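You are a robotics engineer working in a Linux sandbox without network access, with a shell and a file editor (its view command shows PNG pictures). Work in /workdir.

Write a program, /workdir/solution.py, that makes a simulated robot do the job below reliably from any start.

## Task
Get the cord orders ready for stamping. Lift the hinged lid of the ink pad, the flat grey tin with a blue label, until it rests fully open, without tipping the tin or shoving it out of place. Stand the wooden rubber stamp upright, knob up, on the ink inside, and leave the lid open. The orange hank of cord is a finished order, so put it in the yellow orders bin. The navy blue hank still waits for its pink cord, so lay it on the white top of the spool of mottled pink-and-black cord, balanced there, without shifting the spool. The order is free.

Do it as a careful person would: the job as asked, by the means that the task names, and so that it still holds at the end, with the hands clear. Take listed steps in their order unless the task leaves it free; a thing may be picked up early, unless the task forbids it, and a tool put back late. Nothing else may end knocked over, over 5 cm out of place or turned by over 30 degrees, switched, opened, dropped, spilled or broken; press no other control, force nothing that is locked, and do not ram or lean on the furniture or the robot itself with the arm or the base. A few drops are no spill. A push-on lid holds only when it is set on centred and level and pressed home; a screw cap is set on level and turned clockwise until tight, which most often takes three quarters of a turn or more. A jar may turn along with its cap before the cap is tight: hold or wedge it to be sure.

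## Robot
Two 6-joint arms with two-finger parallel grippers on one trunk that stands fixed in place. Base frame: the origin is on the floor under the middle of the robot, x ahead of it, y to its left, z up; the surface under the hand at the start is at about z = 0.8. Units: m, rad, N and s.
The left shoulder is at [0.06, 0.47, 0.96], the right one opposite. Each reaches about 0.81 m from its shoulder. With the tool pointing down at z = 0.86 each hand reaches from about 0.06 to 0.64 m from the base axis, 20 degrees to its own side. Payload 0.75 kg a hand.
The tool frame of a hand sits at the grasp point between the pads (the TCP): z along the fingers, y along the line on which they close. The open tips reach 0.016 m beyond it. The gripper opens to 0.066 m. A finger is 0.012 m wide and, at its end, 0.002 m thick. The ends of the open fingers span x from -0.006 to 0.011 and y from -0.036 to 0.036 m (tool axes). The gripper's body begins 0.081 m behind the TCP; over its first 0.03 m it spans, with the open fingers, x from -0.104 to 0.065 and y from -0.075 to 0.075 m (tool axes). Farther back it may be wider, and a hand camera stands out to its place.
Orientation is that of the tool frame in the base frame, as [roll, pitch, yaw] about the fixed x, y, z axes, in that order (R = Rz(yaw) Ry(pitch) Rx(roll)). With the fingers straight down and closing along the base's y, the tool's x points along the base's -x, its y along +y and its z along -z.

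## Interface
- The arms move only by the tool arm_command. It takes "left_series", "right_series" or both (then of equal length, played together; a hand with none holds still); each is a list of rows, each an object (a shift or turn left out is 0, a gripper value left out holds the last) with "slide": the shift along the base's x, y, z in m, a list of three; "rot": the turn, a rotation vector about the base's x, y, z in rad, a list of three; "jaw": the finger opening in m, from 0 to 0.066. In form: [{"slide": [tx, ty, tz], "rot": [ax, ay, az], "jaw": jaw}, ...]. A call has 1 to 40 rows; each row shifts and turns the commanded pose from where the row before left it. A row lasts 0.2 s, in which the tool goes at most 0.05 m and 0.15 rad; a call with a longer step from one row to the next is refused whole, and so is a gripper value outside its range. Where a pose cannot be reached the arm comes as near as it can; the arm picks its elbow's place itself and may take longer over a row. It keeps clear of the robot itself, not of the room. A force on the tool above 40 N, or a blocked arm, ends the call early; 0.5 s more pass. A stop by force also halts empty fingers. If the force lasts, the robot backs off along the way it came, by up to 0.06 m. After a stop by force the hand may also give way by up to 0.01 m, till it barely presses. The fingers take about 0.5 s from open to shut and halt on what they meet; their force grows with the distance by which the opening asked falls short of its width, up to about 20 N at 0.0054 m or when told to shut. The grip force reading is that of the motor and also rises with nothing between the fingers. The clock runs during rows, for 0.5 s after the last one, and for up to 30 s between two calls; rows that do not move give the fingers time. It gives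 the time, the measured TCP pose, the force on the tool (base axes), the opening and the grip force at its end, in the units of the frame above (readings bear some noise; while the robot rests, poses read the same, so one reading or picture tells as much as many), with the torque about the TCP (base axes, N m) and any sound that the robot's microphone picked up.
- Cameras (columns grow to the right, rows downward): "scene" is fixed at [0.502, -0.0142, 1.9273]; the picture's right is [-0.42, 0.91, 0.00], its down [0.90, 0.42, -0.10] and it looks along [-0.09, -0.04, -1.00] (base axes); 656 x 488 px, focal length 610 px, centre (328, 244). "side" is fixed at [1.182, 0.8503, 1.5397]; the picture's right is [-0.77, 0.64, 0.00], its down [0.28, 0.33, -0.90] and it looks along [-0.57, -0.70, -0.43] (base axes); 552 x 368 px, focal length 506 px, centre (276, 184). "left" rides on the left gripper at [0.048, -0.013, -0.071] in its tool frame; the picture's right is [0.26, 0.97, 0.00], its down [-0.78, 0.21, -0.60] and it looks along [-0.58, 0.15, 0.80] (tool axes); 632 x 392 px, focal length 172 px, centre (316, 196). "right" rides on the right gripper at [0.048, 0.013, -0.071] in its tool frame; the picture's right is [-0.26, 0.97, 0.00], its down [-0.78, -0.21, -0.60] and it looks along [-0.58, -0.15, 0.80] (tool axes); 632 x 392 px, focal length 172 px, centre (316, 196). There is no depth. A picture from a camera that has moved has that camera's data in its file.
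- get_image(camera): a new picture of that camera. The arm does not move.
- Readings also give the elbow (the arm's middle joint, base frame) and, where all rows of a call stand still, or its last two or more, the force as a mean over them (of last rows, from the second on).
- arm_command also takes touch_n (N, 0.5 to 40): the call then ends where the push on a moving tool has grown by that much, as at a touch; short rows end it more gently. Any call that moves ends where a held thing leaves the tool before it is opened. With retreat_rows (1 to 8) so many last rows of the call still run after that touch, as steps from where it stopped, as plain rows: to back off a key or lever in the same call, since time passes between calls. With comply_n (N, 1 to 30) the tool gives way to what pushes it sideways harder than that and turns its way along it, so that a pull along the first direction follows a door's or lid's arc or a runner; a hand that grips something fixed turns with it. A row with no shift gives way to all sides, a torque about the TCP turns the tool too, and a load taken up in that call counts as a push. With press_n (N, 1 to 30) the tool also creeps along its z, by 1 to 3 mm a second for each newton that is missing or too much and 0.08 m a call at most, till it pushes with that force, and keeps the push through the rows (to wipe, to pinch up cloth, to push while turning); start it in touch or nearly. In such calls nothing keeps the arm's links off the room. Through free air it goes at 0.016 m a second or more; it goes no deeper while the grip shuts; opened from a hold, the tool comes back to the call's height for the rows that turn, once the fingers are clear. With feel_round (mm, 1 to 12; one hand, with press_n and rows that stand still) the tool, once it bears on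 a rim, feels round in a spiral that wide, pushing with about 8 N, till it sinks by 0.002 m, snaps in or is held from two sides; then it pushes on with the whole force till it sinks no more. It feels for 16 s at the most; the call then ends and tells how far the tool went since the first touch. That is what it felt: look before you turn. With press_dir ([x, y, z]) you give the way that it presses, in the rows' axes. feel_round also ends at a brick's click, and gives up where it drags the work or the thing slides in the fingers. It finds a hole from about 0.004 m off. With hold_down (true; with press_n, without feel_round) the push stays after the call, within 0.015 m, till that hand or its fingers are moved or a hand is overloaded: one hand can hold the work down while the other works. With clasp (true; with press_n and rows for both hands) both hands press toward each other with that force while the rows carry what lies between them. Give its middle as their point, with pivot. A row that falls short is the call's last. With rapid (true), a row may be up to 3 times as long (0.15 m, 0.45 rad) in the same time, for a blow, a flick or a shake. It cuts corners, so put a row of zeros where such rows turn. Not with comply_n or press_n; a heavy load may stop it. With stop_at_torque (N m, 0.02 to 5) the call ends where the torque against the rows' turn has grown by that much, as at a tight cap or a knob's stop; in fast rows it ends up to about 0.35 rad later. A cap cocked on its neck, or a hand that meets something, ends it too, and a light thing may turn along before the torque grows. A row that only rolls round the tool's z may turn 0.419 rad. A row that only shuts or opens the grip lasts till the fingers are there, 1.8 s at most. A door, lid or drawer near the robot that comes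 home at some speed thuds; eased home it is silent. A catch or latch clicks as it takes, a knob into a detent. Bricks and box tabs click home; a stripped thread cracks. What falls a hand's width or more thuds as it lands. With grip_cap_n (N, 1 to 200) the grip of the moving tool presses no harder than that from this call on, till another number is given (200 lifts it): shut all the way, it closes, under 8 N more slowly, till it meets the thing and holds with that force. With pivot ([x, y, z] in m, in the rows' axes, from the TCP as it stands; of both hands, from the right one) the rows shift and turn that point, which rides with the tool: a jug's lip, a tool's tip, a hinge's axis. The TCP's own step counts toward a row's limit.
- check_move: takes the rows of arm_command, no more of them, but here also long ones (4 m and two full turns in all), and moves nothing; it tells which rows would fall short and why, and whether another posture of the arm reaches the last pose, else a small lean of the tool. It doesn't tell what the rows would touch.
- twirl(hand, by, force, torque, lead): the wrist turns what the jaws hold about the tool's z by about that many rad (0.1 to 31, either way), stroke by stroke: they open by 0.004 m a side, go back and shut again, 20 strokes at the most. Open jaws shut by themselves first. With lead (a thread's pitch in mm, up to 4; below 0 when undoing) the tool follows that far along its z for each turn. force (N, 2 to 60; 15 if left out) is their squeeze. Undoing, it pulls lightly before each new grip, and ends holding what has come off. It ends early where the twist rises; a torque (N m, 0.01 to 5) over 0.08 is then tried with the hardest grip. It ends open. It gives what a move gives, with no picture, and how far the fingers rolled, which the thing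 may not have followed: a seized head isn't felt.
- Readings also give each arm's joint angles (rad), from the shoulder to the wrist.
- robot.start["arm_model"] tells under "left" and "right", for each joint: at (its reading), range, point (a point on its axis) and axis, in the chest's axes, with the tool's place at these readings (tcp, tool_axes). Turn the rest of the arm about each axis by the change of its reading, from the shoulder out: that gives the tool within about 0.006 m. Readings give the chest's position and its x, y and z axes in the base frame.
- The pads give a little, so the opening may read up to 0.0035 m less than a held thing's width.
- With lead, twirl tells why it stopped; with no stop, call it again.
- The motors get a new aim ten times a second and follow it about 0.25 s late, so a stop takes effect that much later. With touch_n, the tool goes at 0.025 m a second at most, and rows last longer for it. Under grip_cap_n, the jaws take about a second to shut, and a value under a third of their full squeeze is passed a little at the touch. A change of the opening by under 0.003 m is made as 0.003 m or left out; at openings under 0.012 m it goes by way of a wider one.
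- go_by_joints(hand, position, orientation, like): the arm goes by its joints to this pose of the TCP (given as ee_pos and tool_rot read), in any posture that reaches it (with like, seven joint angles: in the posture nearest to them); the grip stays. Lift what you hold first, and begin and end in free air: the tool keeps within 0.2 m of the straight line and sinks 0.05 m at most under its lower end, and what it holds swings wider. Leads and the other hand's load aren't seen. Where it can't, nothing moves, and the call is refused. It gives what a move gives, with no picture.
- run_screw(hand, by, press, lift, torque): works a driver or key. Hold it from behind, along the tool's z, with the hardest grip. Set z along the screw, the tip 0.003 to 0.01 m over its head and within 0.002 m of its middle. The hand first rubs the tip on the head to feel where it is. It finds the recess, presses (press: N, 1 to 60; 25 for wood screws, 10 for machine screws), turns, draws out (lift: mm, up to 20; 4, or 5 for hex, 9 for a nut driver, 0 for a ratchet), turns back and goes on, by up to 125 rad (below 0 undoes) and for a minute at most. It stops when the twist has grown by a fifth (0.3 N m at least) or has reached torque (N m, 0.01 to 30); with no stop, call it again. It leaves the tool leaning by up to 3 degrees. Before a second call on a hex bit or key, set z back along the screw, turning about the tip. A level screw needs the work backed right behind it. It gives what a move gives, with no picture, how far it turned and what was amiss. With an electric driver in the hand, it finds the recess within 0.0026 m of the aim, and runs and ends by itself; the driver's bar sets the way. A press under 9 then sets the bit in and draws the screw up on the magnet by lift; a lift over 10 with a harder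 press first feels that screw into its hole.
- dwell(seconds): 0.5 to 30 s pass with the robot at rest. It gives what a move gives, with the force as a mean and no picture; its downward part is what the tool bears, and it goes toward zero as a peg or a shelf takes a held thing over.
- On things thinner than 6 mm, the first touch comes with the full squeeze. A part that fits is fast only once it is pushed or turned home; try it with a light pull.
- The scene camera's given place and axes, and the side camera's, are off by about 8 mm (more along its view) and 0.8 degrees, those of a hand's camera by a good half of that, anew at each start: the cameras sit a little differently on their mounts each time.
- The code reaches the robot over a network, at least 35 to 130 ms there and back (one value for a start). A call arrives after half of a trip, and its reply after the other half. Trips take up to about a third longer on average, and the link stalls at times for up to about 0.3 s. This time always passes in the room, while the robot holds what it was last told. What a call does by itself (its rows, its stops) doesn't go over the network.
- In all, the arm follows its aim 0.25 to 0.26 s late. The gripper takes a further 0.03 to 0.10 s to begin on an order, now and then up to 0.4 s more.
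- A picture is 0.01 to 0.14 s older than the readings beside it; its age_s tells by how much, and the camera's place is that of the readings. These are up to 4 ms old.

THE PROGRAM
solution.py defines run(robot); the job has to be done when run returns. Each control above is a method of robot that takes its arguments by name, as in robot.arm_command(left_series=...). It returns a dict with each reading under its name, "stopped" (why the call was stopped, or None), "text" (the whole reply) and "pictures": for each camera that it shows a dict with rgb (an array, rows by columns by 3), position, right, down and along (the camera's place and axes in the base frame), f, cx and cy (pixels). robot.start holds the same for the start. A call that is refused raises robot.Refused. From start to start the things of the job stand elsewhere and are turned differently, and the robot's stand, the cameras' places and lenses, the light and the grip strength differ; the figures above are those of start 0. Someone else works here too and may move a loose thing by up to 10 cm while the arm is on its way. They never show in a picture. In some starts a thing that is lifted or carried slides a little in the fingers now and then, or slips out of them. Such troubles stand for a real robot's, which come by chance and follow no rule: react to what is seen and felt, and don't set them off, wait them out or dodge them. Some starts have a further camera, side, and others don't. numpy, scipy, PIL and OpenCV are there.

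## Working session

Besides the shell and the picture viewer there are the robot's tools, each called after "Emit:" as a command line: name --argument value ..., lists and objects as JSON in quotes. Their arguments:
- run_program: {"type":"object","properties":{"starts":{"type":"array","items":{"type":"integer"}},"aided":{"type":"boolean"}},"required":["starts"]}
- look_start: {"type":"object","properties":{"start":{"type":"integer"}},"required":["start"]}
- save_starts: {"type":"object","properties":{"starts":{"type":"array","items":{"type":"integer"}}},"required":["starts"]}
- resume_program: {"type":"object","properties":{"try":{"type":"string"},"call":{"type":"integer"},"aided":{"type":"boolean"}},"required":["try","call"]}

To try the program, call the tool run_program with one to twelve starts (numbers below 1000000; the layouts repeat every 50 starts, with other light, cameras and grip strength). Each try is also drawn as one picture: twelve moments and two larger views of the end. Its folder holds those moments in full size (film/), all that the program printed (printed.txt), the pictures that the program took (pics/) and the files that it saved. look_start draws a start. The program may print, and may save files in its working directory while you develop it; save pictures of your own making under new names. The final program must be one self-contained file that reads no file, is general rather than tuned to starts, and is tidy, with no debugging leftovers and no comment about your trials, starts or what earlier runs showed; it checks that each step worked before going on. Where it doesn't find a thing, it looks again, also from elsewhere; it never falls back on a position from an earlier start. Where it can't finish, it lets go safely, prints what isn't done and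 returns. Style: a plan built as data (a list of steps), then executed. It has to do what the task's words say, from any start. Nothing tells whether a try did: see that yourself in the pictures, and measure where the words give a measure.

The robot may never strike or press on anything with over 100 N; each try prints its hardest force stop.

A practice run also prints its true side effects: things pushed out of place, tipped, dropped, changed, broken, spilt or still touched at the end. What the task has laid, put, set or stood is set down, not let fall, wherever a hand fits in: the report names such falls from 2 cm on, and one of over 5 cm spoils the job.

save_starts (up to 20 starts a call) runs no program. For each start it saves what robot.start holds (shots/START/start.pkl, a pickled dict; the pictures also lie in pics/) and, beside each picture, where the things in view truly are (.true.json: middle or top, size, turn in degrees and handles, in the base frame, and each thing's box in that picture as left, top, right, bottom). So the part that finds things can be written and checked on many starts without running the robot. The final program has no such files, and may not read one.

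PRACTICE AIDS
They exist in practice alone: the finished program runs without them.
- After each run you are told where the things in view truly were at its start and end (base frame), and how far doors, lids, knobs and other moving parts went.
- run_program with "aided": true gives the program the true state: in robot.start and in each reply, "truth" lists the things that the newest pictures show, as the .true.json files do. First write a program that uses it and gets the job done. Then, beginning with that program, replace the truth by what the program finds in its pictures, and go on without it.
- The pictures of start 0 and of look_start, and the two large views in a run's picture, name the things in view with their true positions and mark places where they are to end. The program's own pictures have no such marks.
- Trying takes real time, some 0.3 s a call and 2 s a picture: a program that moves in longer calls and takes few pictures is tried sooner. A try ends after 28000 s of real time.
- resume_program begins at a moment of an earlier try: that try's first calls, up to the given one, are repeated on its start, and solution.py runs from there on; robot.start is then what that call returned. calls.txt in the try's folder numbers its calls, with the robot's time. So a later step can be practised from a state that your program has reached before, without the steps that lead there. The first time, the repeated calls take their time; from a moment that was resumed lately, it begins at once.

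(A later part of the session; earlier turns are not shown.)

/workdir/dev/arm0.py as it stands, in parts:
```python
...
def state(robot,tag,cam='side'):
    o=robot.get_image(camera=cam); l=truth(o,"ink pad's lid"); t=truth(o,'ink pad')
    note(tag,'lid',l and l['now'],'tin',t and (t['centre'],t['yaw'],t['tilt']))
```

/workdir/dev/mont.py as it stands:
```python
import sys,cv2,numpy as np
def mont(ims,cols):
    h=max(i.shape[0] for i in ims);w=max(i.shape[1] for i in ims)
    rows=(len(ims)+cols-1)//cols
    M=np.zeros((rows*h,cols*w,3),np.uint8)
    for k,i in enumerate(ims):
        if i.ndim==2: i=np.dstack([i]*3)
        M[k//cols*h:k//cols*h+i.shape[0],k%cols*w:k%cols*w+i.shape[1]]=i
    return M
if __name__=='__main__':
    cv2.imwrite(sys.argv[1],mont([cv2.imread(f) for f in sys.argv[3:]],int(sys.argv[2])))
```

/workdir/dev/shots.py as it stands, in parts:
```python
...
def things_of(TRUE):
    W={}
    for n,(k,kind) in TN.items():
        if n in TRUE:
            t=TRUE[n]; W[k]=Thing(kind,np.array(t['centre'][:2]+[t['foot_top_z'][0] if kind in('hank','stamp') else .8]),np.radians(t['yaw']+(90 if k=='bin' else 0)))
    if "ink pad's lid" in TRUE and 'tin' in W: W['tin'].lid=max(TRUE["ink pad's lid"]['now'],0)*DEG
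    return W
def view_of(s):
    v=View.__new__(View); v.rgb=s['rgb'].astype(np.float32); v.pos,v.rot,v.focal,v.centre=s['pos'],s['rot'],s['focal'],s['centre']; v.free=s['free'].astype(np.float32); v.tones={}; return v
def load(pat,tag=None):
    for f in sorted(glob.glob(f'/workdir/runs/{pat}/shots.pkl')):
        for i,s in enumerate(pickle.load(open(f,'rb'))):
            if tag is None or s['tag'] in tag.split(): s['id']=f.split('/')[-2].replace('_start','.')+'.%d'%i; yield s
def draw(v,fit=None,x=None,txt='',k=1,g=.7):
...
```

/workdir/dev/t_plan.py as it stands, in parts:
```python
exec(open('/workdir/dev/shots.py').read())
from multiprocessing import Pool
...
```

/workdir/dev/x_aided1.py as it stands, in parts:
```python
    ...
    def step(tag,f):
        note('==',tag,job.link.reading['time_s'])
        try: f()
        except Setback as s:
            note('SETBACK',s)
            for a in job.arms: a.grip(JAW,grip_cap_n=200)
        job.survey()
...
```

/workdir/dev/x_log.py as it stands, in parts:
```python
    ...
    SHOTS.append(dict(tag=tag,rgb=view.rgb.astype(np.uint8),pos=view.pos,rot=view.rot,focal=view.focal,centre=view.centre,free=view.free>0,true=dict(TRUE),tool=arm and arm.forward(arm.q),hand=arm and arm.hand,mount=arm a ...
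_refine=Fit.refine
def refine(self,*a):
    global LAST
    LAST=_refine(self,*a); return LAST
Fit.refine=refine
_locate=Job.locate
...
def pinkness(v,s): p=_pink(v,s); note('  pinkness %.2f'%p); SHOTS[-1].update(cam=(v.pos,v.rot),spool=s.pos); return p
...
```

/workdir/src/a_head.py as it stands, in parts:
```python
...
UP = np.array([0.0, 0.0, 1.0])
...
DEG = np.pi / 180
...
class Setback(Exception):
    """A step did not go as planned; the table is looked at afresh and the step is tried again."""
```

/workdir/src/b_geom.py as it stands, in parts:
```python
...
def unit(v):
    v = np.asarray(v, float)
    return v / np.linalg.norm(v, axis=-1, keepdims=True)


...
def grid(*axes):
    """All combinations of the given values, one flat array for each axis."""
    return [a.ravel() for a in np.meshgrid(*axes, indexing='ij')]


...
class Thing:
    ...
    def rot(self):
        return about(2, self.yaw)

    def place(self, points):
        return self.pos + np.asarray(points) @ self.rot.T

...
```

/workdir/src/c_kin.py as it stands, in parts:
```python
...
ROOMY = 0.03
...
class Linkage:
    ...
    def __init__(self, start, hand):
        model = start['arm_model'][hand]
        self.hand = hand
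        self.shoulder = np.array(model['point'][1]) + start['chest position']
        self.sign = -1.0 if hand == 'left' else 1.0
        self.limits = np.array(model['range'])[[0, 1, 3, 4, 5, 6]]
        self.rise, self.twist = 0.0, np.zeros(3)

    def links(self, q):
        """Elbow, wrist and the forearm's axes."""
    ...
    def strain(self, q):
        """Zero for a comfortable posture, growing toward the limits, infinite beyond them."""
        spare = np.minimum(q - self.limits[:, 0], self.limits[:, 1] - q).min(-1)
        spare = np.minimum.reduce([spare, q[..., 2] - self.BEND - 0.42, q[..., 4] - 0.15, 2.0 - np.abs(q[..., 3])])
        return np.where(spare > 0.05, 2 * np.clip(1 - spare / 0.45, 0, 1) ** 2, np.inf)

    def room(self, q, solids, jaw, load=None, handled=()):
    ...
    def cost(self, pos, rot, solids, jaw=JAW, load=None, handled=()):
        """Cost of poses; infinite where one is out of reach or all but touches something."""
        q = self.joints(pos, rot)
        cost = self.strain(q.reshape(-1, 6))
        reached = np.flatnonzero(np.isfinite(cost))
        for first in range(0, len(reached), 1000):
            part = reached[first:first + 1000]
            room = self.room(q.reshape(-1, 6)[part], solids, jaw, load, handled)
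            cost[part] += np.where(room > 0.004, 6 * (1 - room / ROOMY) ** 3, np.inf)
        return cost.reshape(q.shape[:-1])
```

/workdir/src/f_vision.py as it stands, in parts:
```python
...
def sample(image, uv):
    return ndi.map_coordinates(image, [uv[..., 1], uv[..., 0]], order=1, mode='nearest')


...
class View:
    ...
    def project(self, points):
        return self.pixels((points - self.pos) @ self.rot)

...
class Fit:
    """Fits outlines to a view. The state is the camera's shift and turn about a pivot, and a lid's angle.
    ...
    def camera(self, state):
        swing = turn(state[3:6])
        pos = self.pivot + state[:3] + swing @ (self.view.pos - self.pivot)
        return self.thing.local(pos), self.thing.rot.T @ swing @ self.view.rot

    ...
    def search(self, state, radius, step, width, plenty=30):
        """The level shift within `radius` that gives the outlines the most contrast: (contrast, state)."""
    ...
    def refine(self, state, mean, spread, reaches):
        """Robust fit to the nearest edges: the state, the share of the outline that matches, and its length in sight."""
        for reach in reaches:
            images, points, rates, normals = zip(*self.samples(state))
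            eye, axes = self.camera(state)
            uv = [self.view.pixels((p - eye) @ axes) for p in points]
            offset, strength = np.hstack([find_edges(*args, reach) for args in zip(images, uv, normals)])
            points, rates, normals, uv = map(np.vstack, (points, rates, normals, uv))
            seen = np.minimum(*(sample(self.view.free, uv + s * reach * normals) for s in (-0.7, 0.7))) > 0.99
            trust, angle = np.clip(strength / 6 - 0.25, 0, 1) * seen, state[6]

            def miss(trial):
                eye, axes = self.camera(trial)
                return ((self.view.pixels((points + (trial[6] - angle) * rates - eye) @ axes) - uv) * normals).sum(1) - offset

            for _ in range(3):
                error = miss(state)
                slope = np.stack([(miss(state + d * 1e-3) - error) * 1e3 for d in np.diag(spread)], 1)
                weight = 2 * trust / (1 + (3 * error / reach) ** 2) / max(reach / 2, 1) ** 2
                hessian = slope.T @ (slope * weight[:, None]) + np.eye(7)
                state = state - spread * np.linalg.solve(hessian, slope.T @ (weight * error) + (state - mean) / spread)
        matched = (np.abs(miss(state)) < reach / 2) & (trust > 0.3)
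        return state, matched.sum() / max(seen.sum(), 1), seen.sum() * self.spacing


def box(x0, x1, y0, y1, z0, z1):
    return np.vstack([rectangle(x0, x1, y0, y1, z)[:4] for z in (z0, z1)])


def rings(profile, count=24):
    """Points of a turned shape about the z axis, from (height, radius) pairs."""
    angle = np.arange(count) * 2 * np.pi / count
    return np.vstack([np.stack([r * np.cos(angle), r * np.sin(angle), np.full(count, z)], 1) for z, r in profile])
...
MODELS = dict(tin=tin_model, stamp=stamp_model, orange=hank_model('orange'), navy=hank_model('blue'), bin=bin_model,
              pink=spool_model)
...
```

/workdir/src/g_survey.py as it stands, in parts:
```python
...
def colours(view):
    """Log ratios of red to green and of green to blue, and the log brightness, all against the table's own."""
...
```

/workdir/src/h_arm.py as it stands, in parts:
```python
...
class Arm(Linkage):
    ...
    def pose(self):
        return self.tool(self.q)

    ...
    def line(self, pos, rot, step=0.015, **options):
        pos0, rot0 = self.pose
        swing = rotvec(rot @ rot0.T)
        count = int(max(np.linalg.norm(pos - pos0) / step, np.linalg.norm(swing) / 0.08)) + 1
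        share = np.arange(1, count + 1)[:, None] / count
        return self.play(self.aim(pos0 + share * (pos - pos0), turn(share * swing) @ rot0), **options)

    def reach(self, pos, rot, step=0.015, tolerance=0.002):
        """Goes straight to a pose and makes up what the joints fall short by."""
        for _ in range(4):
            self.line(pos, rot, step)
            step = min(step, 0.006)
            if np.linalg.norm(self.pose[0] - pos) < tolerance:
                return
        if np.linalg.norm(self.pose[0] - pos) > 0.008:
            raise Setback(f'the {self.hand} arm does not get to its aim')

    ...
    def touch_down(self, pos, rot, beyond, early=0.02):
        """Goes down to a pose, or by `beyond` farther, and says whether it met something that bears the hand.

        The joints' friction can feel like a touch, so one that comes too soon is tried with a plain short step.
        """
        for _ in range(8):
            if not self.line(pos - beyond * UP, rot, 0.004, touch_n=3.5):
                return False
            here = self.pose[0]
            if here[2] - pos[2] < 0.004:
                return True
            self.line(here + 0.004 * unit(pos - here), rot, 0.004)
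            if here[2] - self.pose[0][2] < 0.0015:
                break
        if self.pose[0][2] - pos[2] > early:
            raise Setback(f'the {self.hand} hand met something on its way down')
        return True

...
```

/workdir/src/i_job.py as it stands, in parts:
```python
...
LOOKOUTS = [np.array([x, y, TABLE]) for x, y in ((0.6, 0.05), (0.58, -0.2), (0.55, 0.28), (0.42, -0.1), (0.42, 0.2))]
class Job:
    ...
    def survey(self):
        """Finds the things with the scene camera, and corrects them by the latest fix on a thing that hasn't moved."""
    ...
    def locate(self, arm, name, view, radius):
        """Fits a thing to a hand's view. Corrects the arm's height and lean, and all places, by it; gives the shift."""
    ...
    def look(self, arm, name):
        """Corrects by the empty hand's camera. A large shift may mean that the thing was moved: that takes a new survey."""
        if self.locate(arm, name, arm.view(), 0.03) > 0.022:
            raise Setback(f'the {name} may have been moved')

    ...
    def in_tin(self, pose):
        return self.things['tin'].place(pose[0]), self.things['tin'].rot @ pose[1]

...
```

```bash
cd /workdir; cat src/i_job.py; cat dev/shots.py; ls runs | tr '\n' ' '; nproc
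```

```text
# ---------------------------------------------------------------- the job

LOOKOUTS = [np.array([x, y, TABLE]) for x, y in ((0.6, 0.05), (0.58, -0.2), (0.55, 0.28), (0.42, -0.1), (0.42, 0.2))]


class Job:
    """What the robot knows of the table, and what it can do there."""

    def __init__(self, robot):
        self.link = Link(robot)
        self.arms = [Arm(self.link, hand) for hand in HANDS]
        self.spools = {}    # remembered, since a hank may hide one; placed as by the scene camera
        self.seen = {}      # all things, as the scene camera places them
        self.things = {}    # all things, as the arms' readings place them
        self.fixes = []     # (name, its place by the scene camera, the offset from there that a hand's camera found)
        self.held = None    # (name, Carry) while a thing is in a hand

    # ------------------------------------------------------------ looking

    def park(self):
        for arm in self.arms:
            spot = np.array([0.25, arm.shoulder[1], 1.1])
            if np.linalg.norm(arm.pose[0] - spot) > 0.04:
                arm.travel(spot, DOWN, solids_of(self.things))
            if len(arm.mounts) < 2:
                arm.grip(JAW)
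                arm.mounts.append(hand_camera_mount(self.link.picture(arm.hand), arm.hand))

    def remember_spool(self, spool, refresh):
        for name, known in self.spools.items():
            if np.linalg.norm(known.pos - spool.pos) < 0.06:
                self.spools[name] = spool if refresh else known
                return
        self.spools[next(f'spool {n}' for n in itertools.count() if f'spool {n}' not in self.spools)] = spool

    def survey(self):
        """Finds the things with the scene camera, and corrects them by the latest fix on a thing that hasn't moved."""
        view = View(self.link.picture('scene'))
        like = likenesses(view)
        for spool in find_spools(view, like):
            self.remember_spool(spool, refresh=True)
        self.seen = {**find_things(view, like, self.spools.values()), **self.spools}
        offset = next((offset for name, pos, offset in reversed(self.fixes)
                       if name in self.seen and np.linalg.norm(self.seen[name].pos - pos) < 0.006), np.zeros(3))
        self.things = {name: replace(thing, pos=thing.pos + offset) for name, thing in self.seen.items()}
        for arm in self.arms:
            arm.rise, arm.twist = 0.0, np.zeros(3)

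    def peer(self, spot):
        """Brings the nearer hand's camera to look down at a slant on a spot of the table."""
        arm = min(self.arms, key=lambda arm: np.linalg.norm(spot - arm.shoulder))
        ahead = unit((spot - arm.shoulder) * [1, 1, 0])
        rot = about(2, np.arctan2(ahead[1], ahead[0])) @ about(1, -32 * DEG) @ DOWN
        arm.travel(spot - 0.09 * ahead + 0.24 * UP, rot, solids_of(self.things))
        return arm

    def need(self, *names):
        """Makes sure that these things are known; what the scene camera doesn't show, a hand's camera looks for."""
        for spot in LOOKOUTS:
            if all(name in self.things for name in names):
                break
            view = self.peer(spot).view()
            self.things = {**find_things(view, likenesses(view), self.spools.values()), **self.things}
            self.park()
        missing = [name for name in names if name not in self.things]
        if missing:
            raise Setback('not found: ' + ', '.join(missing))

    def locate(self, arm, name, view, radius):
        """Fits a thing to a hand's view. Corrects the arm's height and lean, and all places, by it; gives the shift."""
        thing = self.things[name]
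        fit = Fit(view, MODELS.get(name, spool_model), thing, arm.forward(arm.q)[0])
        state = np.r_[0, 0, arm.rise, arm.twist, thing.lid]
        spread = np.array([0.6 * radius, 0.6 * radius, 0.007, 0.045, 0.045, 0.06, 0.04 if thing.lid else 0.005])
        state, match, length = fit.refine(fit.search(state, radius, 0.003, 5)[1], np.r_[np.zeros(6), thing.lid], spread,
                                          (16, 12, 8, 5, 3, 2, 2))
        if match < 0.45 or length < 60 or np.abs(state[3:6]).max() > 14 * DEG or abs(state[2]) > 0.025:
            raise Setback(f'the {name} is not where it was seen')
        arm.rise, arm.twist = state[2], state[3:6]
        for other in self.things.values():
            other.pos = other.pos - [state[0], state[1], 0]
        if name in self.seen:
            self.fixes.append((name, self.seen[name].pos, (thing.pos - self.seen[name].pos) * [1, 1, 0]))
        return np.hypot(*state[:2])

    def look(self, arm, name):
        """Corrects by the empty hand's camera. A large shift may mean that the thing was moved: that takes a new survey."""
        if self.locate(arm, name, arm.view(), 0.03) > 0.022:
            raise Setback(f'the {name} may have been moved')

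    def pick_out_spool(self):
        """Looks at the spools within reach from the side, and names the one with pink-and-black cord."""
        scores, lookouts = {}, list(LOOKOUTS[:3])
        while max(scores.values(), default=0) < 0.25:
            names = sorted((name for name in self.spools if name not in scores), key=lambda name: self.spools[name].pos[0])
            if not names and not lookouts:
                break
            arm = self.peer(self.things[names[0]].pos if names else lookouts.pop(0))
            view, offset = arm.view(), np.zeros(3)
            if names:
                scores[names[0]] = 0
                try:
                    self.locate(arm, names[0], view, 0.045)
                except Setback:
                    self.spools.pop(names[0])
                else:
                    view.pos, view.rot = arm.camera()
                    offset = self.things[names[0]].pos - self.spools[names[0]].pos
                    scores[names[0]] = pinkness(view, self.things[names[0]])
            for spool in find_spools(view, likenesses(view)):
                self.remember_spool(replace(spool, pos=spool.pos - offset), refresh=False)
            self.things = {**{name: replace(spool, pos=spool.pos + offset) for name, spool in self.spools.items()}, **self.things}
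            self.park()
        name = max(scores, key=scores.get, default=None)
        if not name or scores[name] < 0.08:
            raise Setback('no spool of pink-and-black cord was found')
        self.spools['pink'] = self.spools.pop(name)
        self.fixes = [('pink' if fixed == name else fixed, *rest) for fixed, *rest in self.fixes]

    # ------------------------------------------------------------ taking and putting

    def carry(self, name, goal):
        self.need(name, goal.target)
        plan = best_carry(self.arms, self.things, name, goal)
        if not plan.arm or plan.grasp.cost > 8:
            relay = plan_relay(self.arms, self.things, name, goal, self.things)
            plan = relay if relay.cost + 3 < plan.cost else plan
        self.move(name, plan)

    def move(self, name, plan):
        if not plan.arm:
            raise Setback(f'no way to carry the {name} was found')
        self.put(name, self.take(name, plan))

    def grasp_pose(self, name, plan):
        return self.things[name].place(plan.grasp.pos), self.things[name].rot @ plan.grasp.rot

    def take(self, name, plan):
        arm = plan.arm
        for _ in range(3):
            pos, rot = self.grasp_pose(name, plan)
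            arm.travel(over(pos, rot, PICK_HOVER), rot, solids_of(self.things))
            self.look(arm, name)
            plan = plan_carry(arm, self.things, name, plan.goal, like=rot)
            if not plan.arm:
                raise Setback(f'the {name} is out of reach after all')
            if np.linalg.norm(rotvec(self.grasp_pose(name, plan)[1] @ rot.T)) < 0.3:
                break
        pos, rot = self.grasp_pose(name, plan)
        arm.reach(pos + 0.035 * UP, rot)
        self.look(arm, name)
        arm.grip(PICK_JAW)
        pos, rot = self.grasp_pose(name, plan)
        arm.reach(pos + 0.028 * UP, rot, 0.006)
        if self.things[name].kind == 'hank':
            arm.line(pos + 0.012 * UP, rot, 0.006)
            if arm.touch_down(pos - TIP_GAP * UP, rot, beyond=0.012, early=0.012):
                arm.rise += pos[2] - TIP_GAP - arm.pose[0][2]
        arm.reach(pos, rot, 0.006, 0.0015)
        arm.grip(0)
        if not 0.014 < arm.width < 0.036:
            raise Setback(f'the fingers did not close on the {name}')
        self.held = name, plan
        arm.line(pos + 0.04 * UP, rot, 0.01)
        return plan

    def put(self, name, plan):
        arm, goal, put = plan.arm, plan.goal, plan.put
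        if goal.target:
            aside = goal.aside * arm.sign * unit(put.rot[:, 1] * [-1, -1, 0])
            arm.travel(over(put.pos, put.rot, goal.hover) + aside, put.rot, solids_of(self.things, name), plan.load)
            self.check_hold(name, plan)
            self.locate(arm, goal.target, arm.view(plan.load), goal.doubt)
            put, _ = plan_put(arm, self.things, name, plan.grasp, goal, like=put.rot)
            if not np.isfinite(put.cost):
                raise Setback(f'no way to put the {name} down was found')
        hover = over(put.pos, put.rot, goal.hover)
        arm.travel(hover, put.rot, solids_of(self.things, name), plan.load)
        self.check_hold(name, plan)
        arm.reach(put.pos + 0.5 * goal.hover * UP, arm.within_reach(put.pos + 0.5 * goal.hover * UP, put.rot), 0.012)
        arm.line(put.pos + 0.018 * UP, put.rot, 0.008)
        arm.touch_down(put.pos, put.rot, goal.press)
        arm.grip(max(goal.jaw, arm.width + 0.01))
        self.held = None
        rot = put.rot @ plan.grasp.rot.T
        self.things[name] = Thing(self.things[name].kind, put.pos - rot @ plan.grasp.pos, np.arctan2(rot[1, 0], rot[0, 0]))
        arm.line(put.pos + 0.5 * goal.hover * UP, put.rot, 0.008)
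        arm.line(hover + 0.02 * UP, put.rot)
        arm.grip(JAW)

    def check_hold(self, name, plan):
        if plan.arm.width < 0.01:
            raise Setback(f'the {name} has slipped from the fingers')

    def recover(self):
        """After a setback: sets down what is held where it came from, opens the hands and lifts them clear."""
        if self.held and self.held[1].arm.width > 0.01:
            name, plan = self.held
            plan.arm.back_off()
            self.put(name, replace(plan, goal=Goal(None, None), put=Poses(*self.grasp_pose(name, plan), 0)))
        self.held = None
        for arm in self.arms:
            if arm.width < JAW - 0.004:
                arm.grip(min(arm.width + 0.014, JAW), grip_cap_n=200)
            arm.back_off()
            arm.grip(JAW)

    # ------------------------------------------------------------ the lid

    def in_tin(self, pose):
        return self.things['tin'].place(pose[0]), self.things['tin'].rot @ pose[1]

    def move_stamp_aside(self):
        later = {**self.things, 'tin': replace(self.things['tin'], lid=LID_OPEN)}
        self.move('stamp', plan_relay(self.arms, self.things, 'stamp', ON_INK, later))

    def open_lid(self):
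        self.need('tin')
        cost, arm, way = plan_lid(self.arms, self.things)
        if np.isfinite(cost):
            (self.swing_lid if isinstance(way, Hook) else self.raise_lid)(arm, way)
        elif 'stamp' in self.things and np.linalg.norm(self.things['stamp'].pos - self.things['tin'].pos) < 0.16:
            self.move_stamp_aside()
        else:
            raise Setback('no way to open the lid was found')

    def swing_lid(self, arm, hook):
        arm.travel(*self.in_tin(hook.entry(hook.leans[0], hook.sways[0])[0]), solids_of(self.things))
        self.look(arm, 'tin')
        hook = route_hook(arm, self.things, Hook(hook.start, hook.spin))
        if not np.isfinite(hook.cost):
            raise Setback('the lid is out of reach after all')
        hover, near, beside = hook.entry(hook.leans[0], hook.sways[0])
        arm.line(*self.in_tin(hover))
        arm.reach(*self.in_tin(near))
        self.look(arm, 'tin')
        arm.reach(*self.in_tin(near), 0.006)
        arm.reach(*self.in_tin(beside), 0.006, 0.0012)
        self.look(arm, 'tin')
        arm.reach(*self.in_tin(hook.along(hook.start)), 0.003, 0.0012)
        arm.play(arm.aim(*self.in_tin(hook.along(np.arange(LID_OPEN + 3 * DEG, hook.start, -2.5 * DEG)[::-1]))))
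        self.things['tin'].lid = LID_OPEN
        for pose in hook.exit(hook.leans[-1], hook.sways[-1]):
            arm.line(*self.in_tin(pose), 0.008)

    def raise_lid(self, arm, pinch):
        pos, rot = pinch.along(0.0)
        arm.travel(*self.in_tin((pos + 0.07 * UP, rot)), solids_of(self.things))
        self.look(arm, 'tin')
        arm.reach(*self.in_tin((pos + 0.07 * UP, rot)))
        arm.reach(*self.in_tin((pos + [0, -0.002, 0.028], rot)))
        self.look(arm, 'tin')
        arm.grip(pinch.jaw)
        arm.reach(*self.in_tin((pos + [0, -0.004, 0.02], rot)), 0.006)
        arm.reach(*self.in_tin((pos + [0, -0.003, 0], rot)), 0.005, 0.0012)
        self.look(arm, 'tin')
        arm.reach(*self.in_tin((pos, rot)), 0.003, 0.001)
        arm.grip(0, grip_cap_n=4)
        if not 0.024 < arm.width < 0.034:
            raise Setback('the fingers did not close on the tab')
        arm.play(arm.aim(*self.in_tin(pinch.along(np.arange(pinch.lift, 0, -2.5 * DEG)[::-1]))))
        arm.grip(pinch.jaw, grip_cap_n=200)
        self.things['tin'].lid = pinch.lift
        pos, rot = self.in_tin(pinch.along(pinch.lift))
        arm.line(pos + 0.06 * UP, rot, 0.01)
        arm.grip(JAW)

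    # ------------------------------------------------------------ checks

    def lies(self, name, target, half, low, high):
        """Whether a thing's foot is seen within `half` of the target's middle, between two heights."""
        if name not in self.things or target not in self.things:
            return False
        place = self.things[target].local(self.things[name].pos)
        return (np.abs(place[:2]) < half).all() and low < place[2] < high

    def lid_is_open(self):
        return 'tin' in self.things and self.things['tin'].lid > LID_OPEN - 8 * DEG

    def stamp_clears_lid(self):
        if self.lid_is_open() or 'stamp' not in self.things or 'tin' not in self.things:
            return True
        sweep = self.things['tin'].block(0, 0.022, 0.055, 0.07, 0.1)
        return sweep.distance(self.things['stamp'].place(shape_points('stamp'))).min() > 0.02


# ---------------------------------------------------------------- the plan

@dataclass(eq=False)
class Step:
    aim: str
    done: callable
    act: callable
    after: tuple = ()
    tries: int = 6


SPOOL_KNOWN = Step('the spool of pink-and-black cord is picked out', lambda job: 'pink' in job.spools, Job.pick_out_spool, tries=3)
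LID_IS_OPEN = Step("the ink pad's lid rests fully open", Job.lid_is_open, Job.open_lid, tries=7)
PLAN = [
    SPOOL_KNOWN,
    Step('the orange hank lies in the yellow bin', lambda job: job.lies('orange', 'bin', BIN_HALF - 0.012, -0.01, 0.02),
         lambda job: job.carry('orange', IN_BIN)),
    Step('the navy hank lies on the pink spool', lambda job: job.lies('navy', 'pink', 0.016, 0.1, 0.14),
         lambda job: job.carry('navy', ON_SPOOL), after=(SPOOL_KNOWN,)),
    Step('the stamp stands clear of the lid', Job.stamp_clears_lid, Job.move_stamp_aside, tries=4),
    LID_IS_OPEN,
    Step('the stamp stands on the ink', lambda job: job.lies('stamp', 'tin', (0.016, 0.013), 0.005, 0.02),
         lambda job: job.carry('stamp', ON_INK), after=(LID_IS_OPEN,)),
]


def attempt(action, *arguments):
    """Runs an action and says whether it went through."""
    try:
        action(*arguments)
    except Setback as setback:
        print('Setback:', setback)
        return False
    return True


def run(robot):
    job, tried = Job(robot), dict.fromkeys(PLAN, 0)
    while True:
        attempt(job.park) or attempt(job.park)
        job.survey()
        undone = [step for step in PLAN if not step.done(job)]
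        ready = [step for step in undone if tried[step] < step.tries and not set(step.after) & set(undone)]
        if not ready:
            break
        tried[ready[0]] += 1
        if not attempt(ready[0].act, job):
            attempt(job.recover) or attempt(job.recover)
    for step in undone:
        print('Not done:', step.aim)
    if not undone:
        print('All done.')
import sys,glob,pickle,time; sys.path.insert(0,'/workdir/dev'); import T
from mont import mont
exec(''.join(open(f).read() for f in sorted(glob.glob('/workdir/src/[a-z]_*.py'))))
np.set_printoptions(precision=3,suppress=True,linewidth=170)
TN={'ink pad':('tin','tin'),'rubber stamp':('stamp','stamp'),'orange hank of cord':('orange','hank'),'navy blue hank of cord':('navy','hank'),'order bin':('bin','bin'),'pink camouflage cord spool':('pink','spool'),'white cord spool':('white','spool')}
def things_of(TRUE):
    W={}
    for n,(k,kind) in TN.items():
        if n in TRUE:
            t=TRUE[n]; W[k]=Thing(kind,np.array(t['centre'][:2]+[t['foot_top_z'][0] if kind in('hank','stamp') else .8]),np.radians(t['yaw']+(90 if k=='bin' else 0)))
    if "ink pad's lid" in TRUE and 'tin' in W: W['tin'].lid=max(TRUE["ink pad's lid"]['now'],0)*DEG
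    return W
def view_of(s):
    v=View.__new__(View); v.rgb=s['rgb'].astype(np.float32); v.pos,v.rot,v.focal,v.centre=s['pos'],s['rot'],s['focal'],s['centre']; v.free=s['free'].astype(np.float32); v.tones={}; return v
def load(pat,tag=None):
    for f in sorted(glob.glob(f'/workdir/runs/{pat}/shots.pkl')):
        for i,s in enumerate(pickle.load(open(f,'rb'))):
            if tag is None or s['tag'] in tag.split(): s['id']=f.split('/')[-2].replace('_start','.')+'.%d'%i; yield s
def draw(v,fit=None,x=None,txt='',k=1,g=.7):
    im=(255*(v.rgb[...,::-1]/255)**g).astype(np.uint8); im=cv2.resize(im,None,fx=k,fy=k,interpolation=cv2.INTER_CUBIC)
    if fit is not None:
        eye,ax=fit.camera(x)
        for (_,P,_,n),col in zip(fit.samples(x),((0,0,255),(0,255,0),(255,0,255))):
            for u in v.pixels((P-eye)@ax):
                if 0<=u[0]<v.free.shape[1] and 0<=u[1]<v.free.shape[0]: cv2.circle(im,tuple(np.round((u+.5)*k-.5).astype(int)),1,col if v.free[int(u[1]),int(u[0])] else (0,255,255),-1)
    cv2.putText(im,txt,(3,14),0,.45,(0,200,0)); return im
003_start0 004_start0 004_start1 004_start4 005_start0 005_start3 005_start9 006_start0 006_start1 007_start1 007_start2 008_start0 008_start26 008_start27 008_start4 008_start6 008_start8 011_start26 011_start33 011_start4 011_start6 2
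```

```bash
cd /workdir; cat > dev/t_look.py <<'E'
exec(open('/workdir/dev/shots.py').read())
rng=np.random.default_rng(0)
def old(fit,state,mean,spread,radius):
    return fit.refine(fit.search(state,radius,0.003,5)[1],mean,spread,(16,12,8,5,3,2,2))
def multi(fit,state,mean,spread,radius):
    starts=sorted((fit.search(state+np.r_[0,0,dz,0,0,dy,0],radius,0.003,5) for dz in(0,-.008,.008) for dy in (0,)),key=lambda f:-f[0])
    res=[fit.refine(s,mean,spread,r) for _,s in starts[:2] for r in ((16,12,8,5,3,2,2),(8,5,3,2,2))]
    return max(res,key=lambda f:fit.search(f[0],0,1,1.5)[0]-.004*(((f[0]-mean)/spread)**2).sum())
pat=sys.argv[1]; tags=sys.argv[2]; methods=[globals()[m] for m in sys.argv[3].split()]
tot={m:[0,0,0] for m in methods}
for s in load(pat,tags):
    if 'thing' not in s: continue
    v=view_of(s); th=Thing(**s['thing']); name=s['tag']
    def go(m,th,rise,twist):
        fit=Fit(v,MODELS.get(name,spool_model),th,s['tool'][0]); r=s['radius']
        spread=np.array([.6*r,.6*r,.007,.045,.045,.06,.04 if th.lid else .005])
        x,q,n=m(fit,np.r_[0,0,rise,twist,th.lid],np.r_[np.zeros(6),th.lid],spread,r)
        return np.r_[th.pos[:2]-x[:2],x[2]],x,q,fit.search(x,0,1,1.5)[0]
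    R={m:[] for m in methods}
    P=[(np.zeros(3),0,s['rise'],s['twist'])]+[(np.r_[rng.uniform(-.012,.012,2),0],rng.normal()*.02,s['rise']+rng.normal()*.004,s['twist']+rng.normal(size=3)*.03) for _ in range(5)]
    for m in methods:
        t0=time.time()
        for dp,dy,ri,tw in P: R[m].append(go(m,replace(th,pos=th.pos+dp,yaw=th.yaw+dy),ri,tw))
        tot[m][2]+=time.time()-t0
    best=max((r for m in methods for r in R[m]),key=lambda r:r[3])
    o='%s %s h%.0f best'%(s['id'],name,(s['tool'][0][2]-.8)*1e3)+str(np.round(best[1][:3]*1e3))+str(np.round(best[1][3:6]/DEG))+' q%.2f c%.2f'%best[2:]
    bad=0
    for m in methods:
        e=np.array([np.linalg.norm(r[0]-best[0])*1e3 for r in R[m]]); tot[m][0]+=(e>5).sum(); tot[m][1]+=len(e); o+=' %s%s'%(m.__name__[0],np.round(e).astype(int)); bad+=(e>5).sum()
    if bad or len(sys.argv)>4: print(o)
for m in methods: print(m.__name__,tot[m])
E
python3 dev/t_look.py '011*' 'orange navy stamp' 'old multi' 2>&1 | tail -40
```

```text
011.33.17 navy h87 best[  8. -10.   7.][-5.  1.  3.] q0.88 c0.55 o[35 35 34  2 36  0] m[ 3  3  1  2 36  0]
011.33.19 navy h87 best[ 14. -13.   7.][-6.  1.  2.] q0.85 c0.56 o[ 0  2 27  1 32 29] m[ 0  2 34  1 32  0]
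011.4.10 navy h106 best[ 3. -5. -6.][ 2. -2. -0.] q0.65 c0.58 o[0 1 0 5 2 0] m[1 1 1 6 1 0]
011.4.16 navy h57 best[-1.  7. -3.][-3. -3. -0.] q0.52 c0.42 o[0 0 0 1 1 0] m[0 7 8 1 7 7]
011.6.10 navy h87 best[  9. -10.  -4.][ 1.  7. -2.] q0.78 c0.62 o[0 0 9 9 9 0] m[0 0 9 8 0 1]
old [np.int64(11), 252, 5.554925918579102]
multi [np.int64(10), 252, 16.51756262779236]
```

```bash
cd /workdir; cat > dev/v_look.py <<'E'
exec(open('/workdir/dev/shots.py').read())
ims=[]
for id_ in sys.argv[1:]:
    r,st,i=id_.split('.'); s=list(load(f'{r}_start{st}'))[int(i)]
    v=view_of(s); th=Thing(**s['thing']); name=s['tag']; r=s['radius']
    fit=Fit(v,MODELS.get(name,spool_model),th,s['tool'][0])
    spread=np.array([.6*r,.6*r,.007,.045,.045,.06,.04 if th.lid else .005])
    x,q,n=fit.refine(fit.search(np.r_[0,0,s['rise'],s['twist'],th.lid],r,0.003,5)[1],np.r_[np.zeros(6),th.lid],spread,(16,12,8,5,3,2,2))
    ims.append(draw(v,fit,x,id_+' q%.2f'%q))
while len(ims)%2: ims.append(ims[0]*0)
cv2.imwrite('/tmp/v.png',np.vstack([np.hstack(ims[i:i+2]) for i in range(0,len(ims),2)]))
E
python3 dev/v_look.py 011.33.17 011.33.19 011.4.16 011.6.10
```

```text
(no output)
```

View /tmp/v.png

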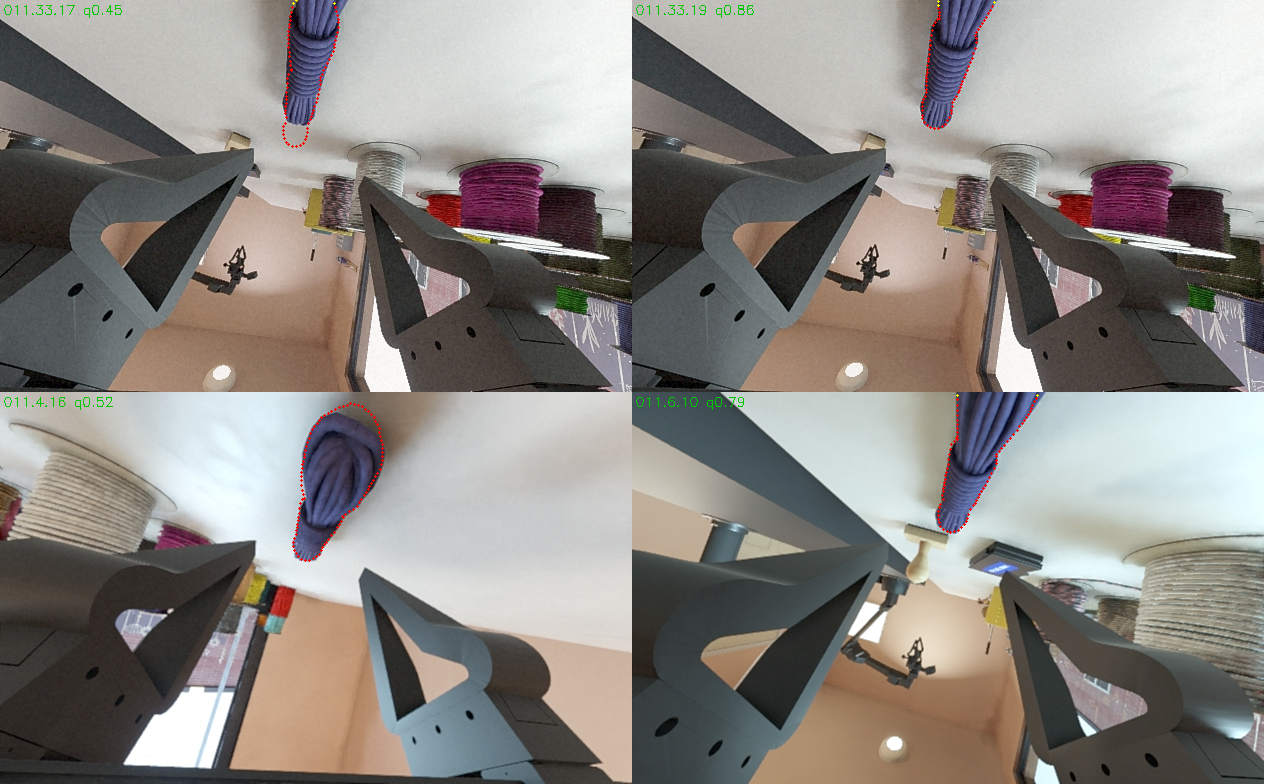

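```bash
cd /workdir; python3 - <<'E'
s=open('dev/t_look.py').read()
s=s.replace("pat=sys.argv[1]","""def lengthwise(fit,state,mean,spread,radius):
    first=fit.search(state,radius,0.003,5)[1]
    res=[fit.refine(first+np.r_[fit.thing.rot[:,0]*d,0,0,0,0],mean,spread,(16,12,8,5,3,2,2)) for d in (0,-.6*radius,.6*radius)]
    res.append(fit.refine(state,mean,spread,(24,16,12,8,5,3,2,2)))
    return max(res,key=lambda f:fit.search(f[0],0,1,1.5)[0]-.004*(((f[0]-mean)/spread)**2).sum())
def wide(fit,state,mean,spread,radius):
    first=fit.search(state,radius,0.003,9)[1]
    res=[fit.refine(first+np.r_[fit.thing.rot[:,0]*d,0,0,0,0],mean,spread,(20,14,10,8,5,3,2,2)) for d in (0,-.6*radius,.6*radius)]
    res.append(fit.refine(fit.search(state,radius,0.003,5)[1],mean,spread,(12,8,5,3,2,2)))
    return max(res,key=lambda f:fit.search(f[0],0,1,1.5)[0]-.004*(((f[0]-mean)/spread)**2).sum())
pat=sys.argv[1]""")
open('dev/t_look.py','w').write(s)
E
python3 dev/t_look.py '011*' 'orange navy stamp tin bin pink' 'old lengthwise wide' 2>&1 | tail -40
```

```text
011.33.9 bin h195 best[ 4. -5.  3.][-1. -2.  0.] q0.65 c0.54 o[2 1 7 1 4 2] l[1 1 2 0 4 2] w[2 1 2 0 2 2]
011.33.13 orange h86 best[-0. -0.  1.][ 1.  5. -1.] q0.56 c0.72 o[6 5 6 5 5 6] l[6 5 5 5 5 0] w[6 6 6 5 5 6]
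011.33.14 orange h55 best[-3.  4.  1.][-7.  4. -0.] q0.59 c0.70 o[0 0 0 0 0 0] l[4 0 9 2 0 0] w[0 0 0 0 0 0]
011.33.15 bin h186 best[-12.  -2.   6.][-0.  1.  1.] q1.00 c0.71 o[ 6 12  3  0 16 11] l[ 6 12  3  0  5 11] w[ 6 12  3  0  5 11]
011.33.17 navy h87 best[16. -6.  7.][-5.  1.  3.] q0.87 c0.55 o[35  2  2 35  3 35] l[35  3  3 35  3 35] w[ 3  0  0 36  3 35]
011.33.19 navy h87 best[ 21. -18.   7.][-6.  1.  4.] q0.83 c0.56 o[ 1  0  2  1  1 20] l[1 0 1 1 1 1] w[2 0 1 1 1 1]
011.4.7 bin h175 best[  2. -13.  -0.][-2. -2. -1.] q0.86 c0.63 o[ 2 11 12  4  8  0] l[ 2 11 12  4  8  0] w[ 2 11 12  4  8  0]
011.4.10 navy h106 best[13.  1. -6.][ 3. -2. -1.] q0.66 c0.58 o[1 1 1 6 1 5] l[0 1 0 6 1 1] w[1 1 1 1 0 1]
011.4.16 navy h57 best[-2.  7. -3.][-3. -3. -0.] q0.52 c0.42 o[0 0 0 0 1 0] l[0 0 1 0 0 0] w[0 0 1 1 7 7]
011.6.8 bin h168 best[-2.  4.  2.][ 1. -0. -2.] q0.89 c0.66 o[ 4  4  6 11  0  2] l[ 4  4  6 11  0  2] w[ 4  4  6 11  0  2]
011.6.10 navy h87 best[ 10. -10.  -4.][ 1.  8. -2.] q0.82 c0.62 o[ 1  9 10 10  1 11] l[ 2  8  9 10  1  2] w[ 0  9  9  0  1 10]
011.6.11 navy h58 best[-9. 12. -2.][-1.  6. -3.] q0.66 c0.53 o[0 0 0 0 0 0] l[0 0 0 0 0 0] w[0 0 6 0 0 0]
old [np.int64(26), 432, 8.062219142913818]
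lengthwise [np.int64(21), 432, 22.80393671989441]
wide [np.int64(22), 432, 26.19875407218933]
```

```bash
cd /workdir; python3 - <<'E'
s=open('dev/t_look.py').read()
s=s.replace("pat=sys.argv[1]","""def five(fit,state,mean,spread,radius):
    first=fit.search(state,radius,0.003,5)[1]
    res=[fit.refine(first+np.r_[fit.thing.rot[:,0]*d*radius,0,0,0,0],mean,spread,(16,12,8,5,3,2,2)) for d in (0,-.6,.6,-1.2,1.2)]
    return max(res,key=lambda f:fit.search(f[0],0,1,1.5)[0]-.004*(((f[0]-mean)/spread)**2).sum())
def tilts(fit,state,mean,spread,radius):
    nudges=np.vstack([np.zeros(7),np.diag([0,0,.007,.07,.07,0,0])[2:5],-np.diag([0,0,.007,.07,.07,0,0])[2:5]])
    res=[fit.refine(fit.search(state+d,radius,0.003,5)[1],mean,spread,(16,12,8,5,3,2,2)) for d in nudges]
    return max(res,key=lambda f:fit.search(f[0],0,1,1.5)[0]-.004*(((f[0]-mean)/spread)**2).sum())
pat=sys.argv[1]""")
open('dev/t_look.py','w').write(s)
E
python3 dev/t_look.py '011*' 'orange navy' 'five tilts' 2>&1 | tail -40
```

```text
011.33.14 orange h55 best[-3.  4.  1.][-7.  4. -0.] q0.59 c0.70 f[ 4  9  9  0 12  0] t[0 0 0 0 0 0]
011.33.17 navy h87 best[ 21. -14.   7.][-5.  1.  1.] q0.90 c0.55 f[2 0 2 2 2 3] t[ 2  3  1  2 36  3]
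011.33.19 navy h87 best[ 14. -13.   7.][-6.  1.  2.] q0.85 c0.56 f[0 0 1 2 0 0] t[ 0  0  2  1 31  1]
011.4.9 navy h88 best[ 1. 14. -5.][-4. -4. -1.] q0.66 c0.57 f[4 5 5 4 3 1] t[1 1 2 0 1 1]
011.6.10 navy h87 best[-1. -9. -4.][ 1.  8. -4.] q0.79 c0.62 f[ 3  2 10  2  2  0] t[3 3 2 2 2 1]
five [np.int64(5), 174, 9.10089659690857]
tilts [np.int64(2), 174, 17.350640058517456]
```

```bash
cd /workdir; python3 - <<'E'
import re
def sub(f,a,b,n=1):
    s=open(f).read(); assert s.count(a)>=1,(f,a); open(f,'w').write(s.replace(a,b) if n==0 else s.replace(a,b,n))
# fit restarts
sub('src/f_vision.py','''        return state, matched.sum() / max(seen.sum(), 1), seen.sum() * self.spacing
''','''        return state, matched.sum() / max(seen.sum(), 1), seen.sum() * self.spacing

    def settle(self, state, mean, spread, radius):
        """The best of the fits begun from several heights, tilts and places along the thing's length."""
        nudges = np.diag([0, 0, 0.007, 0.07, 0.07, 0, 0])[2:5]
        starts = [self.search(state + nudge, radius, 0.003, 5)[1] for nudge in (0, *nudges, *-nudges)]
        starts += [starts[0] + np.r_[self.thing.rot[:, 0] * way * radius, np.zeros(4)] for way in (-1.2, 1.2)]
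        return max((self.refine(start, mean, spread, (16, 12, 8, 5, 3, 2, 2)) for start in starts),
                   key=lambda fit: self.search(fit[0], 0, 1, 1.5)[0] - 0.005 * (((fit[0] - mean) / spread) ** 2).sum())
''')
# hysteresis
sub('src/c_kin.py','''        self.rise, self.twist = 0.0, np.zeros(3)

''','''        self.correct()

    def correct(self, rise=0.0, twist=(0.0, 0.0, 0.0), under_way=False):
        """Notes how far the tool is off its reading. A plan under way may use up the margins that it was made with."""
        self.rise, self.twist, self.past_margin = rise, np.array(twist), 4.0 if under_way else np.inf

''')
sub('src/c_kin.py','''        spare = np.minimum(q - self.limits[:, 0], self.limits[:, 1] - q).min(-1)
        spare = np.minimum.reduce([spare, q[..., 2] - self.BEND - 0.42, q[..., 4] - 0.15, 2.0 - np.abs(q[..., 3])])
        return np.where(spare > 0.05, 2 * np.clip(1 - spare / 0.45, 0, 1) ** 2, np.inf)
''','''        to_stop = np.minimum(q - self.limits[:, 0], self.limits[:, 1] - q).min(-1)
        spare = np.minimum.reduce([to_stop, q[..., 2] - self.BEND - 0.42, q[..., 4] - 0.15, 2.0 - np.abs(q[..., 3])])
        strain = 2 * np.clip(1 - spare / 0.45, 0, 1) ** 2 + np.where(spare > 0.05, 0, self.past_margin)
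        return np.where((to_stop > 0.025) & (spare > -0.07), strain, np.inf)
''')
sub('src/c_kin.py','''            cost[part] += np.where(room > 0.004, 6 * (1 - room / ROOMY) ** 3, np.inf)
''','''            cost[part] += 6 * (1 - room / ROOMY) ** 3 + np.select([room > 0.004, room > 0.001], [0, self.past_margin], np.inf)
''')
# touch down
sub('src/h_arm.py','''            self.line(here + 0.004 * unit(pos - here), rot, 0.004)
            if here[2] - self.pose[0][2] < 0.0015:
                break
''','''            for _ in range(2):
                self.line(self.pose[0] + 0.004 * unit(pos - here), rot, 0.004)
            if here[2] - self.pose[0][2] < 0.0025:
                break
''')
sub('src/h_arm.py','is tried with a plain short step.','is tried with two plain short steps.')
# job
f='src/i_job.py'
sub(f,"self.fixes = []     # (name, its place by the scene camera, the offset from there that a hand's camera found)","self.fixes = {}     # by name: a thing's place by the scene camera, and the offset that a hand's camera found")
sub(f,'''and corrects them by the latest fix on a thing that hasn't moved."""''','''and corrects them by the fixes on things that haven't moved."""''')
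sub(f,'''        offset = next((offset for name, pos, offset in reversed(self.fixes)
                       if name in self.seen and np.linalg.norm(self.seen[name].pos - pos) < 0.006), np.zeros(3))
''','''        self.fixes = {name: (pos, offset) for name, (pos, offset) in self.fixes.items()
                      if name in self.seen and np.linalg.norm(self.seen[name].pos - pos) < 0.006}
        offset = np.median([offset for _, offset in self.fixes.values()] or [np.zeros(3)], 0)
''')
sub(f,"            arm.rise, arm.twist = 0.0, np.zeros(3)\n","            arm.correct()\n")
sub(f,'''        state, match, length = fit.refine(fit.search(state, radius, 0.003, 5)[1], np.r_[np.zeros(6), thing.lid], spread,
                                          (16, 12, 8, 5, 3, 2, 2))
''','''        state, match, length = fit.settle(state, np.r_[np.zeros(6), thing.lid], spread, radius)
''')
sub(f,"        arm.rise, arm.twist = state[2], state[3:6]\n","        arm.correct(state[2], state[3:6], under_way=True)\n")
sub(f,'''        if name in self.seen:
            self.fixes.append((name, self.seen[name].pos, (thing.pos - self.seen[name].pos) * [1, 1, 0]))
''','')
sub(f,'''    def look(self, arm, name):
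        """Corrects by the empty hand's camera. A large shift may mean that the thing was moved: that takes a new survey."""
        if self.locate(arm, name, arm.view(), 0.03) > 0.022:
            raise Setback(f'the {name} may have been moved')
''','''    def look(self, arm, name, radius=0.03):
        """Corrects by the empty hand's camera. A large shift may mean that the thing was moved: that takes a new survey."""
        moved = self.locate(arm, name, arm.view(), radius) > 0.022 and name not in self.fixes
        if name in self.seen:
            self.fixes[name] = self.seen[name].pos, (self.things[name].pos - self.seen[name].pos) * [1, 1, 0]
        if moved:
            raise Setback(f'the {name} may have been moved')
''')
sub(f,'''        scores, lookouts = {}, list(LOOKOUTS[:3])
''','''        scores, offsets, lookouts = {}, {}, list(LOOKOUTS[:3])
''')
sub(f,"offset = self.things[names[0]].pos - self.spools[names[0]].pos","offset = offsets[names[0]] = self.things[names[0]].pos - self.spools[names[0]].pos")
sub(f,"        self.fixes = [('pink' if fixed == name else fixed, *rest) for fixed, *rest in self.fixes]\n","        self.fixes['pink'] = self.spools['pink'].pos, offsets[name]\n")
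sub(f,'''        arm.reach(pos + 0.035 * UP, rot)
        self.look(arm, name)''','''        arm.reach(pos + 0.035 * UP, rot)
        self.look(arm, name, CLOSE)''')
s=open(f).read()
a=s.index('        arm.line(*self.in_tin(hover))'); b=s.index('    def raise_lid')
s=s[:a]+s[a:b].replace("self.look(arm, 'tin')","self.look(arm, 'tin', CLOSE)")+s[b:]
a=s.index('        arm.reach(*self.in_tin((pos + 0.07 * UP, rot)))')
s=s[:a]+s[a:].replace("self.look(arm, 'tin')","self.look(arm, 'tin', CLOSE)").replace("arm.reach(*self.in_tin((pos + 0.07 * UP, rot)))","arm.line(*self.in_tin((pos + 0.07 * UP, rot)))")
s=s.replace("\n\n\nclass Job","\nCLOSE = 0.016  # how far off a thing may be at a second look\n\n\nclass Job")
open(f,'w').write(s)
sub('src/h_arm.py',"raise Setback(f'the {self.hand} arm does not get to its aim')","raise Setback(f'the {self.hand} arm stays {np.round(self.pose[0] - pos, 3)} off its aim')")
# logging
sub('dev/x_log.py','''_refine=Fit.refine
def refine(self,*a):
    global LAST
    LAST=_refine(self,*a); return LAST
Fit.refine=refine''','''_settle=Fit.settle
def settle(self,*a):
    global LAST
    LAST=_settle(self,*a); return LAST
Fit.settle=settle''')
E
cat > dev/t_pink.py <<'E'
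exec(open('/workdir/dev/shots.py').read())
for s in load(sys.argv[1]):
    if 'cam' not in s: continue
    view=view_of(s); view.pos,view.rot=s['cam']; spool=Thing('spool',s['spool'])
    W=things_of(s['true']); tr='pink' if 'pink' in W and np.linalg.norm(W['pink'].pos-spool.pos)<.04 else 'other'
    toward = view.pos - spool.pos
    angle, height = grid(np.arctan2(toward[1], toward[0]) + np.linspace(-0.7, 0.7, 25), np.linspace(0.02, 0.07, 25))
    uv = view.project(spool.place(np.stack([0.037 * np.cos(angle), 0.037 * np.sin(angle), height], 1)))
    red, yellow, bright = (sample(channel, uv[sample(view.free, uv) > 0.99]) for channel in colours(view))
    pink=(red > 0.18) & (red < 0.9) & (np.abs(yellow) < 0.6 * red)
    print(s['id'],tr,'n',len(red),'pink %.2f'%pink.mean(),'spread %.2f'%np.ptp(np.percentile(bright,[10,90])),'med',np.round([np.median(c) for c in(red,yellow,bright)],2),'now %.2f'%pinkness(view,spool))
E
python3 dev/t_pink.py '011*'
```

```text
011.26.1 pink n 625 pink 0.97 spread 0.65 med [ 0.38  0.05 -0.86] now 0.56
011.33.1 pink n 625 pink 0.85 spread 0.76 med [ 0.29 -0.03 -0.63] now 0.36
011.4.1 pink n 625 pink 0.95 spread 0.80 med [ 0.34  0.08 -0.56] now 0.22
011.4.2 other n 625 pink 0.00 spread 0.31 med [ 0.09  0.15 -0.18] now 0.00
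011.6.1 pink n 625 pink 0.82 spread 0.65 med [ 0.28  0.03 -0.62] now 0.15
011.6.2 other n 625 pink 0.00 spread 0.30 med [ 0.1   0.13 -0.25] now 0.00
```

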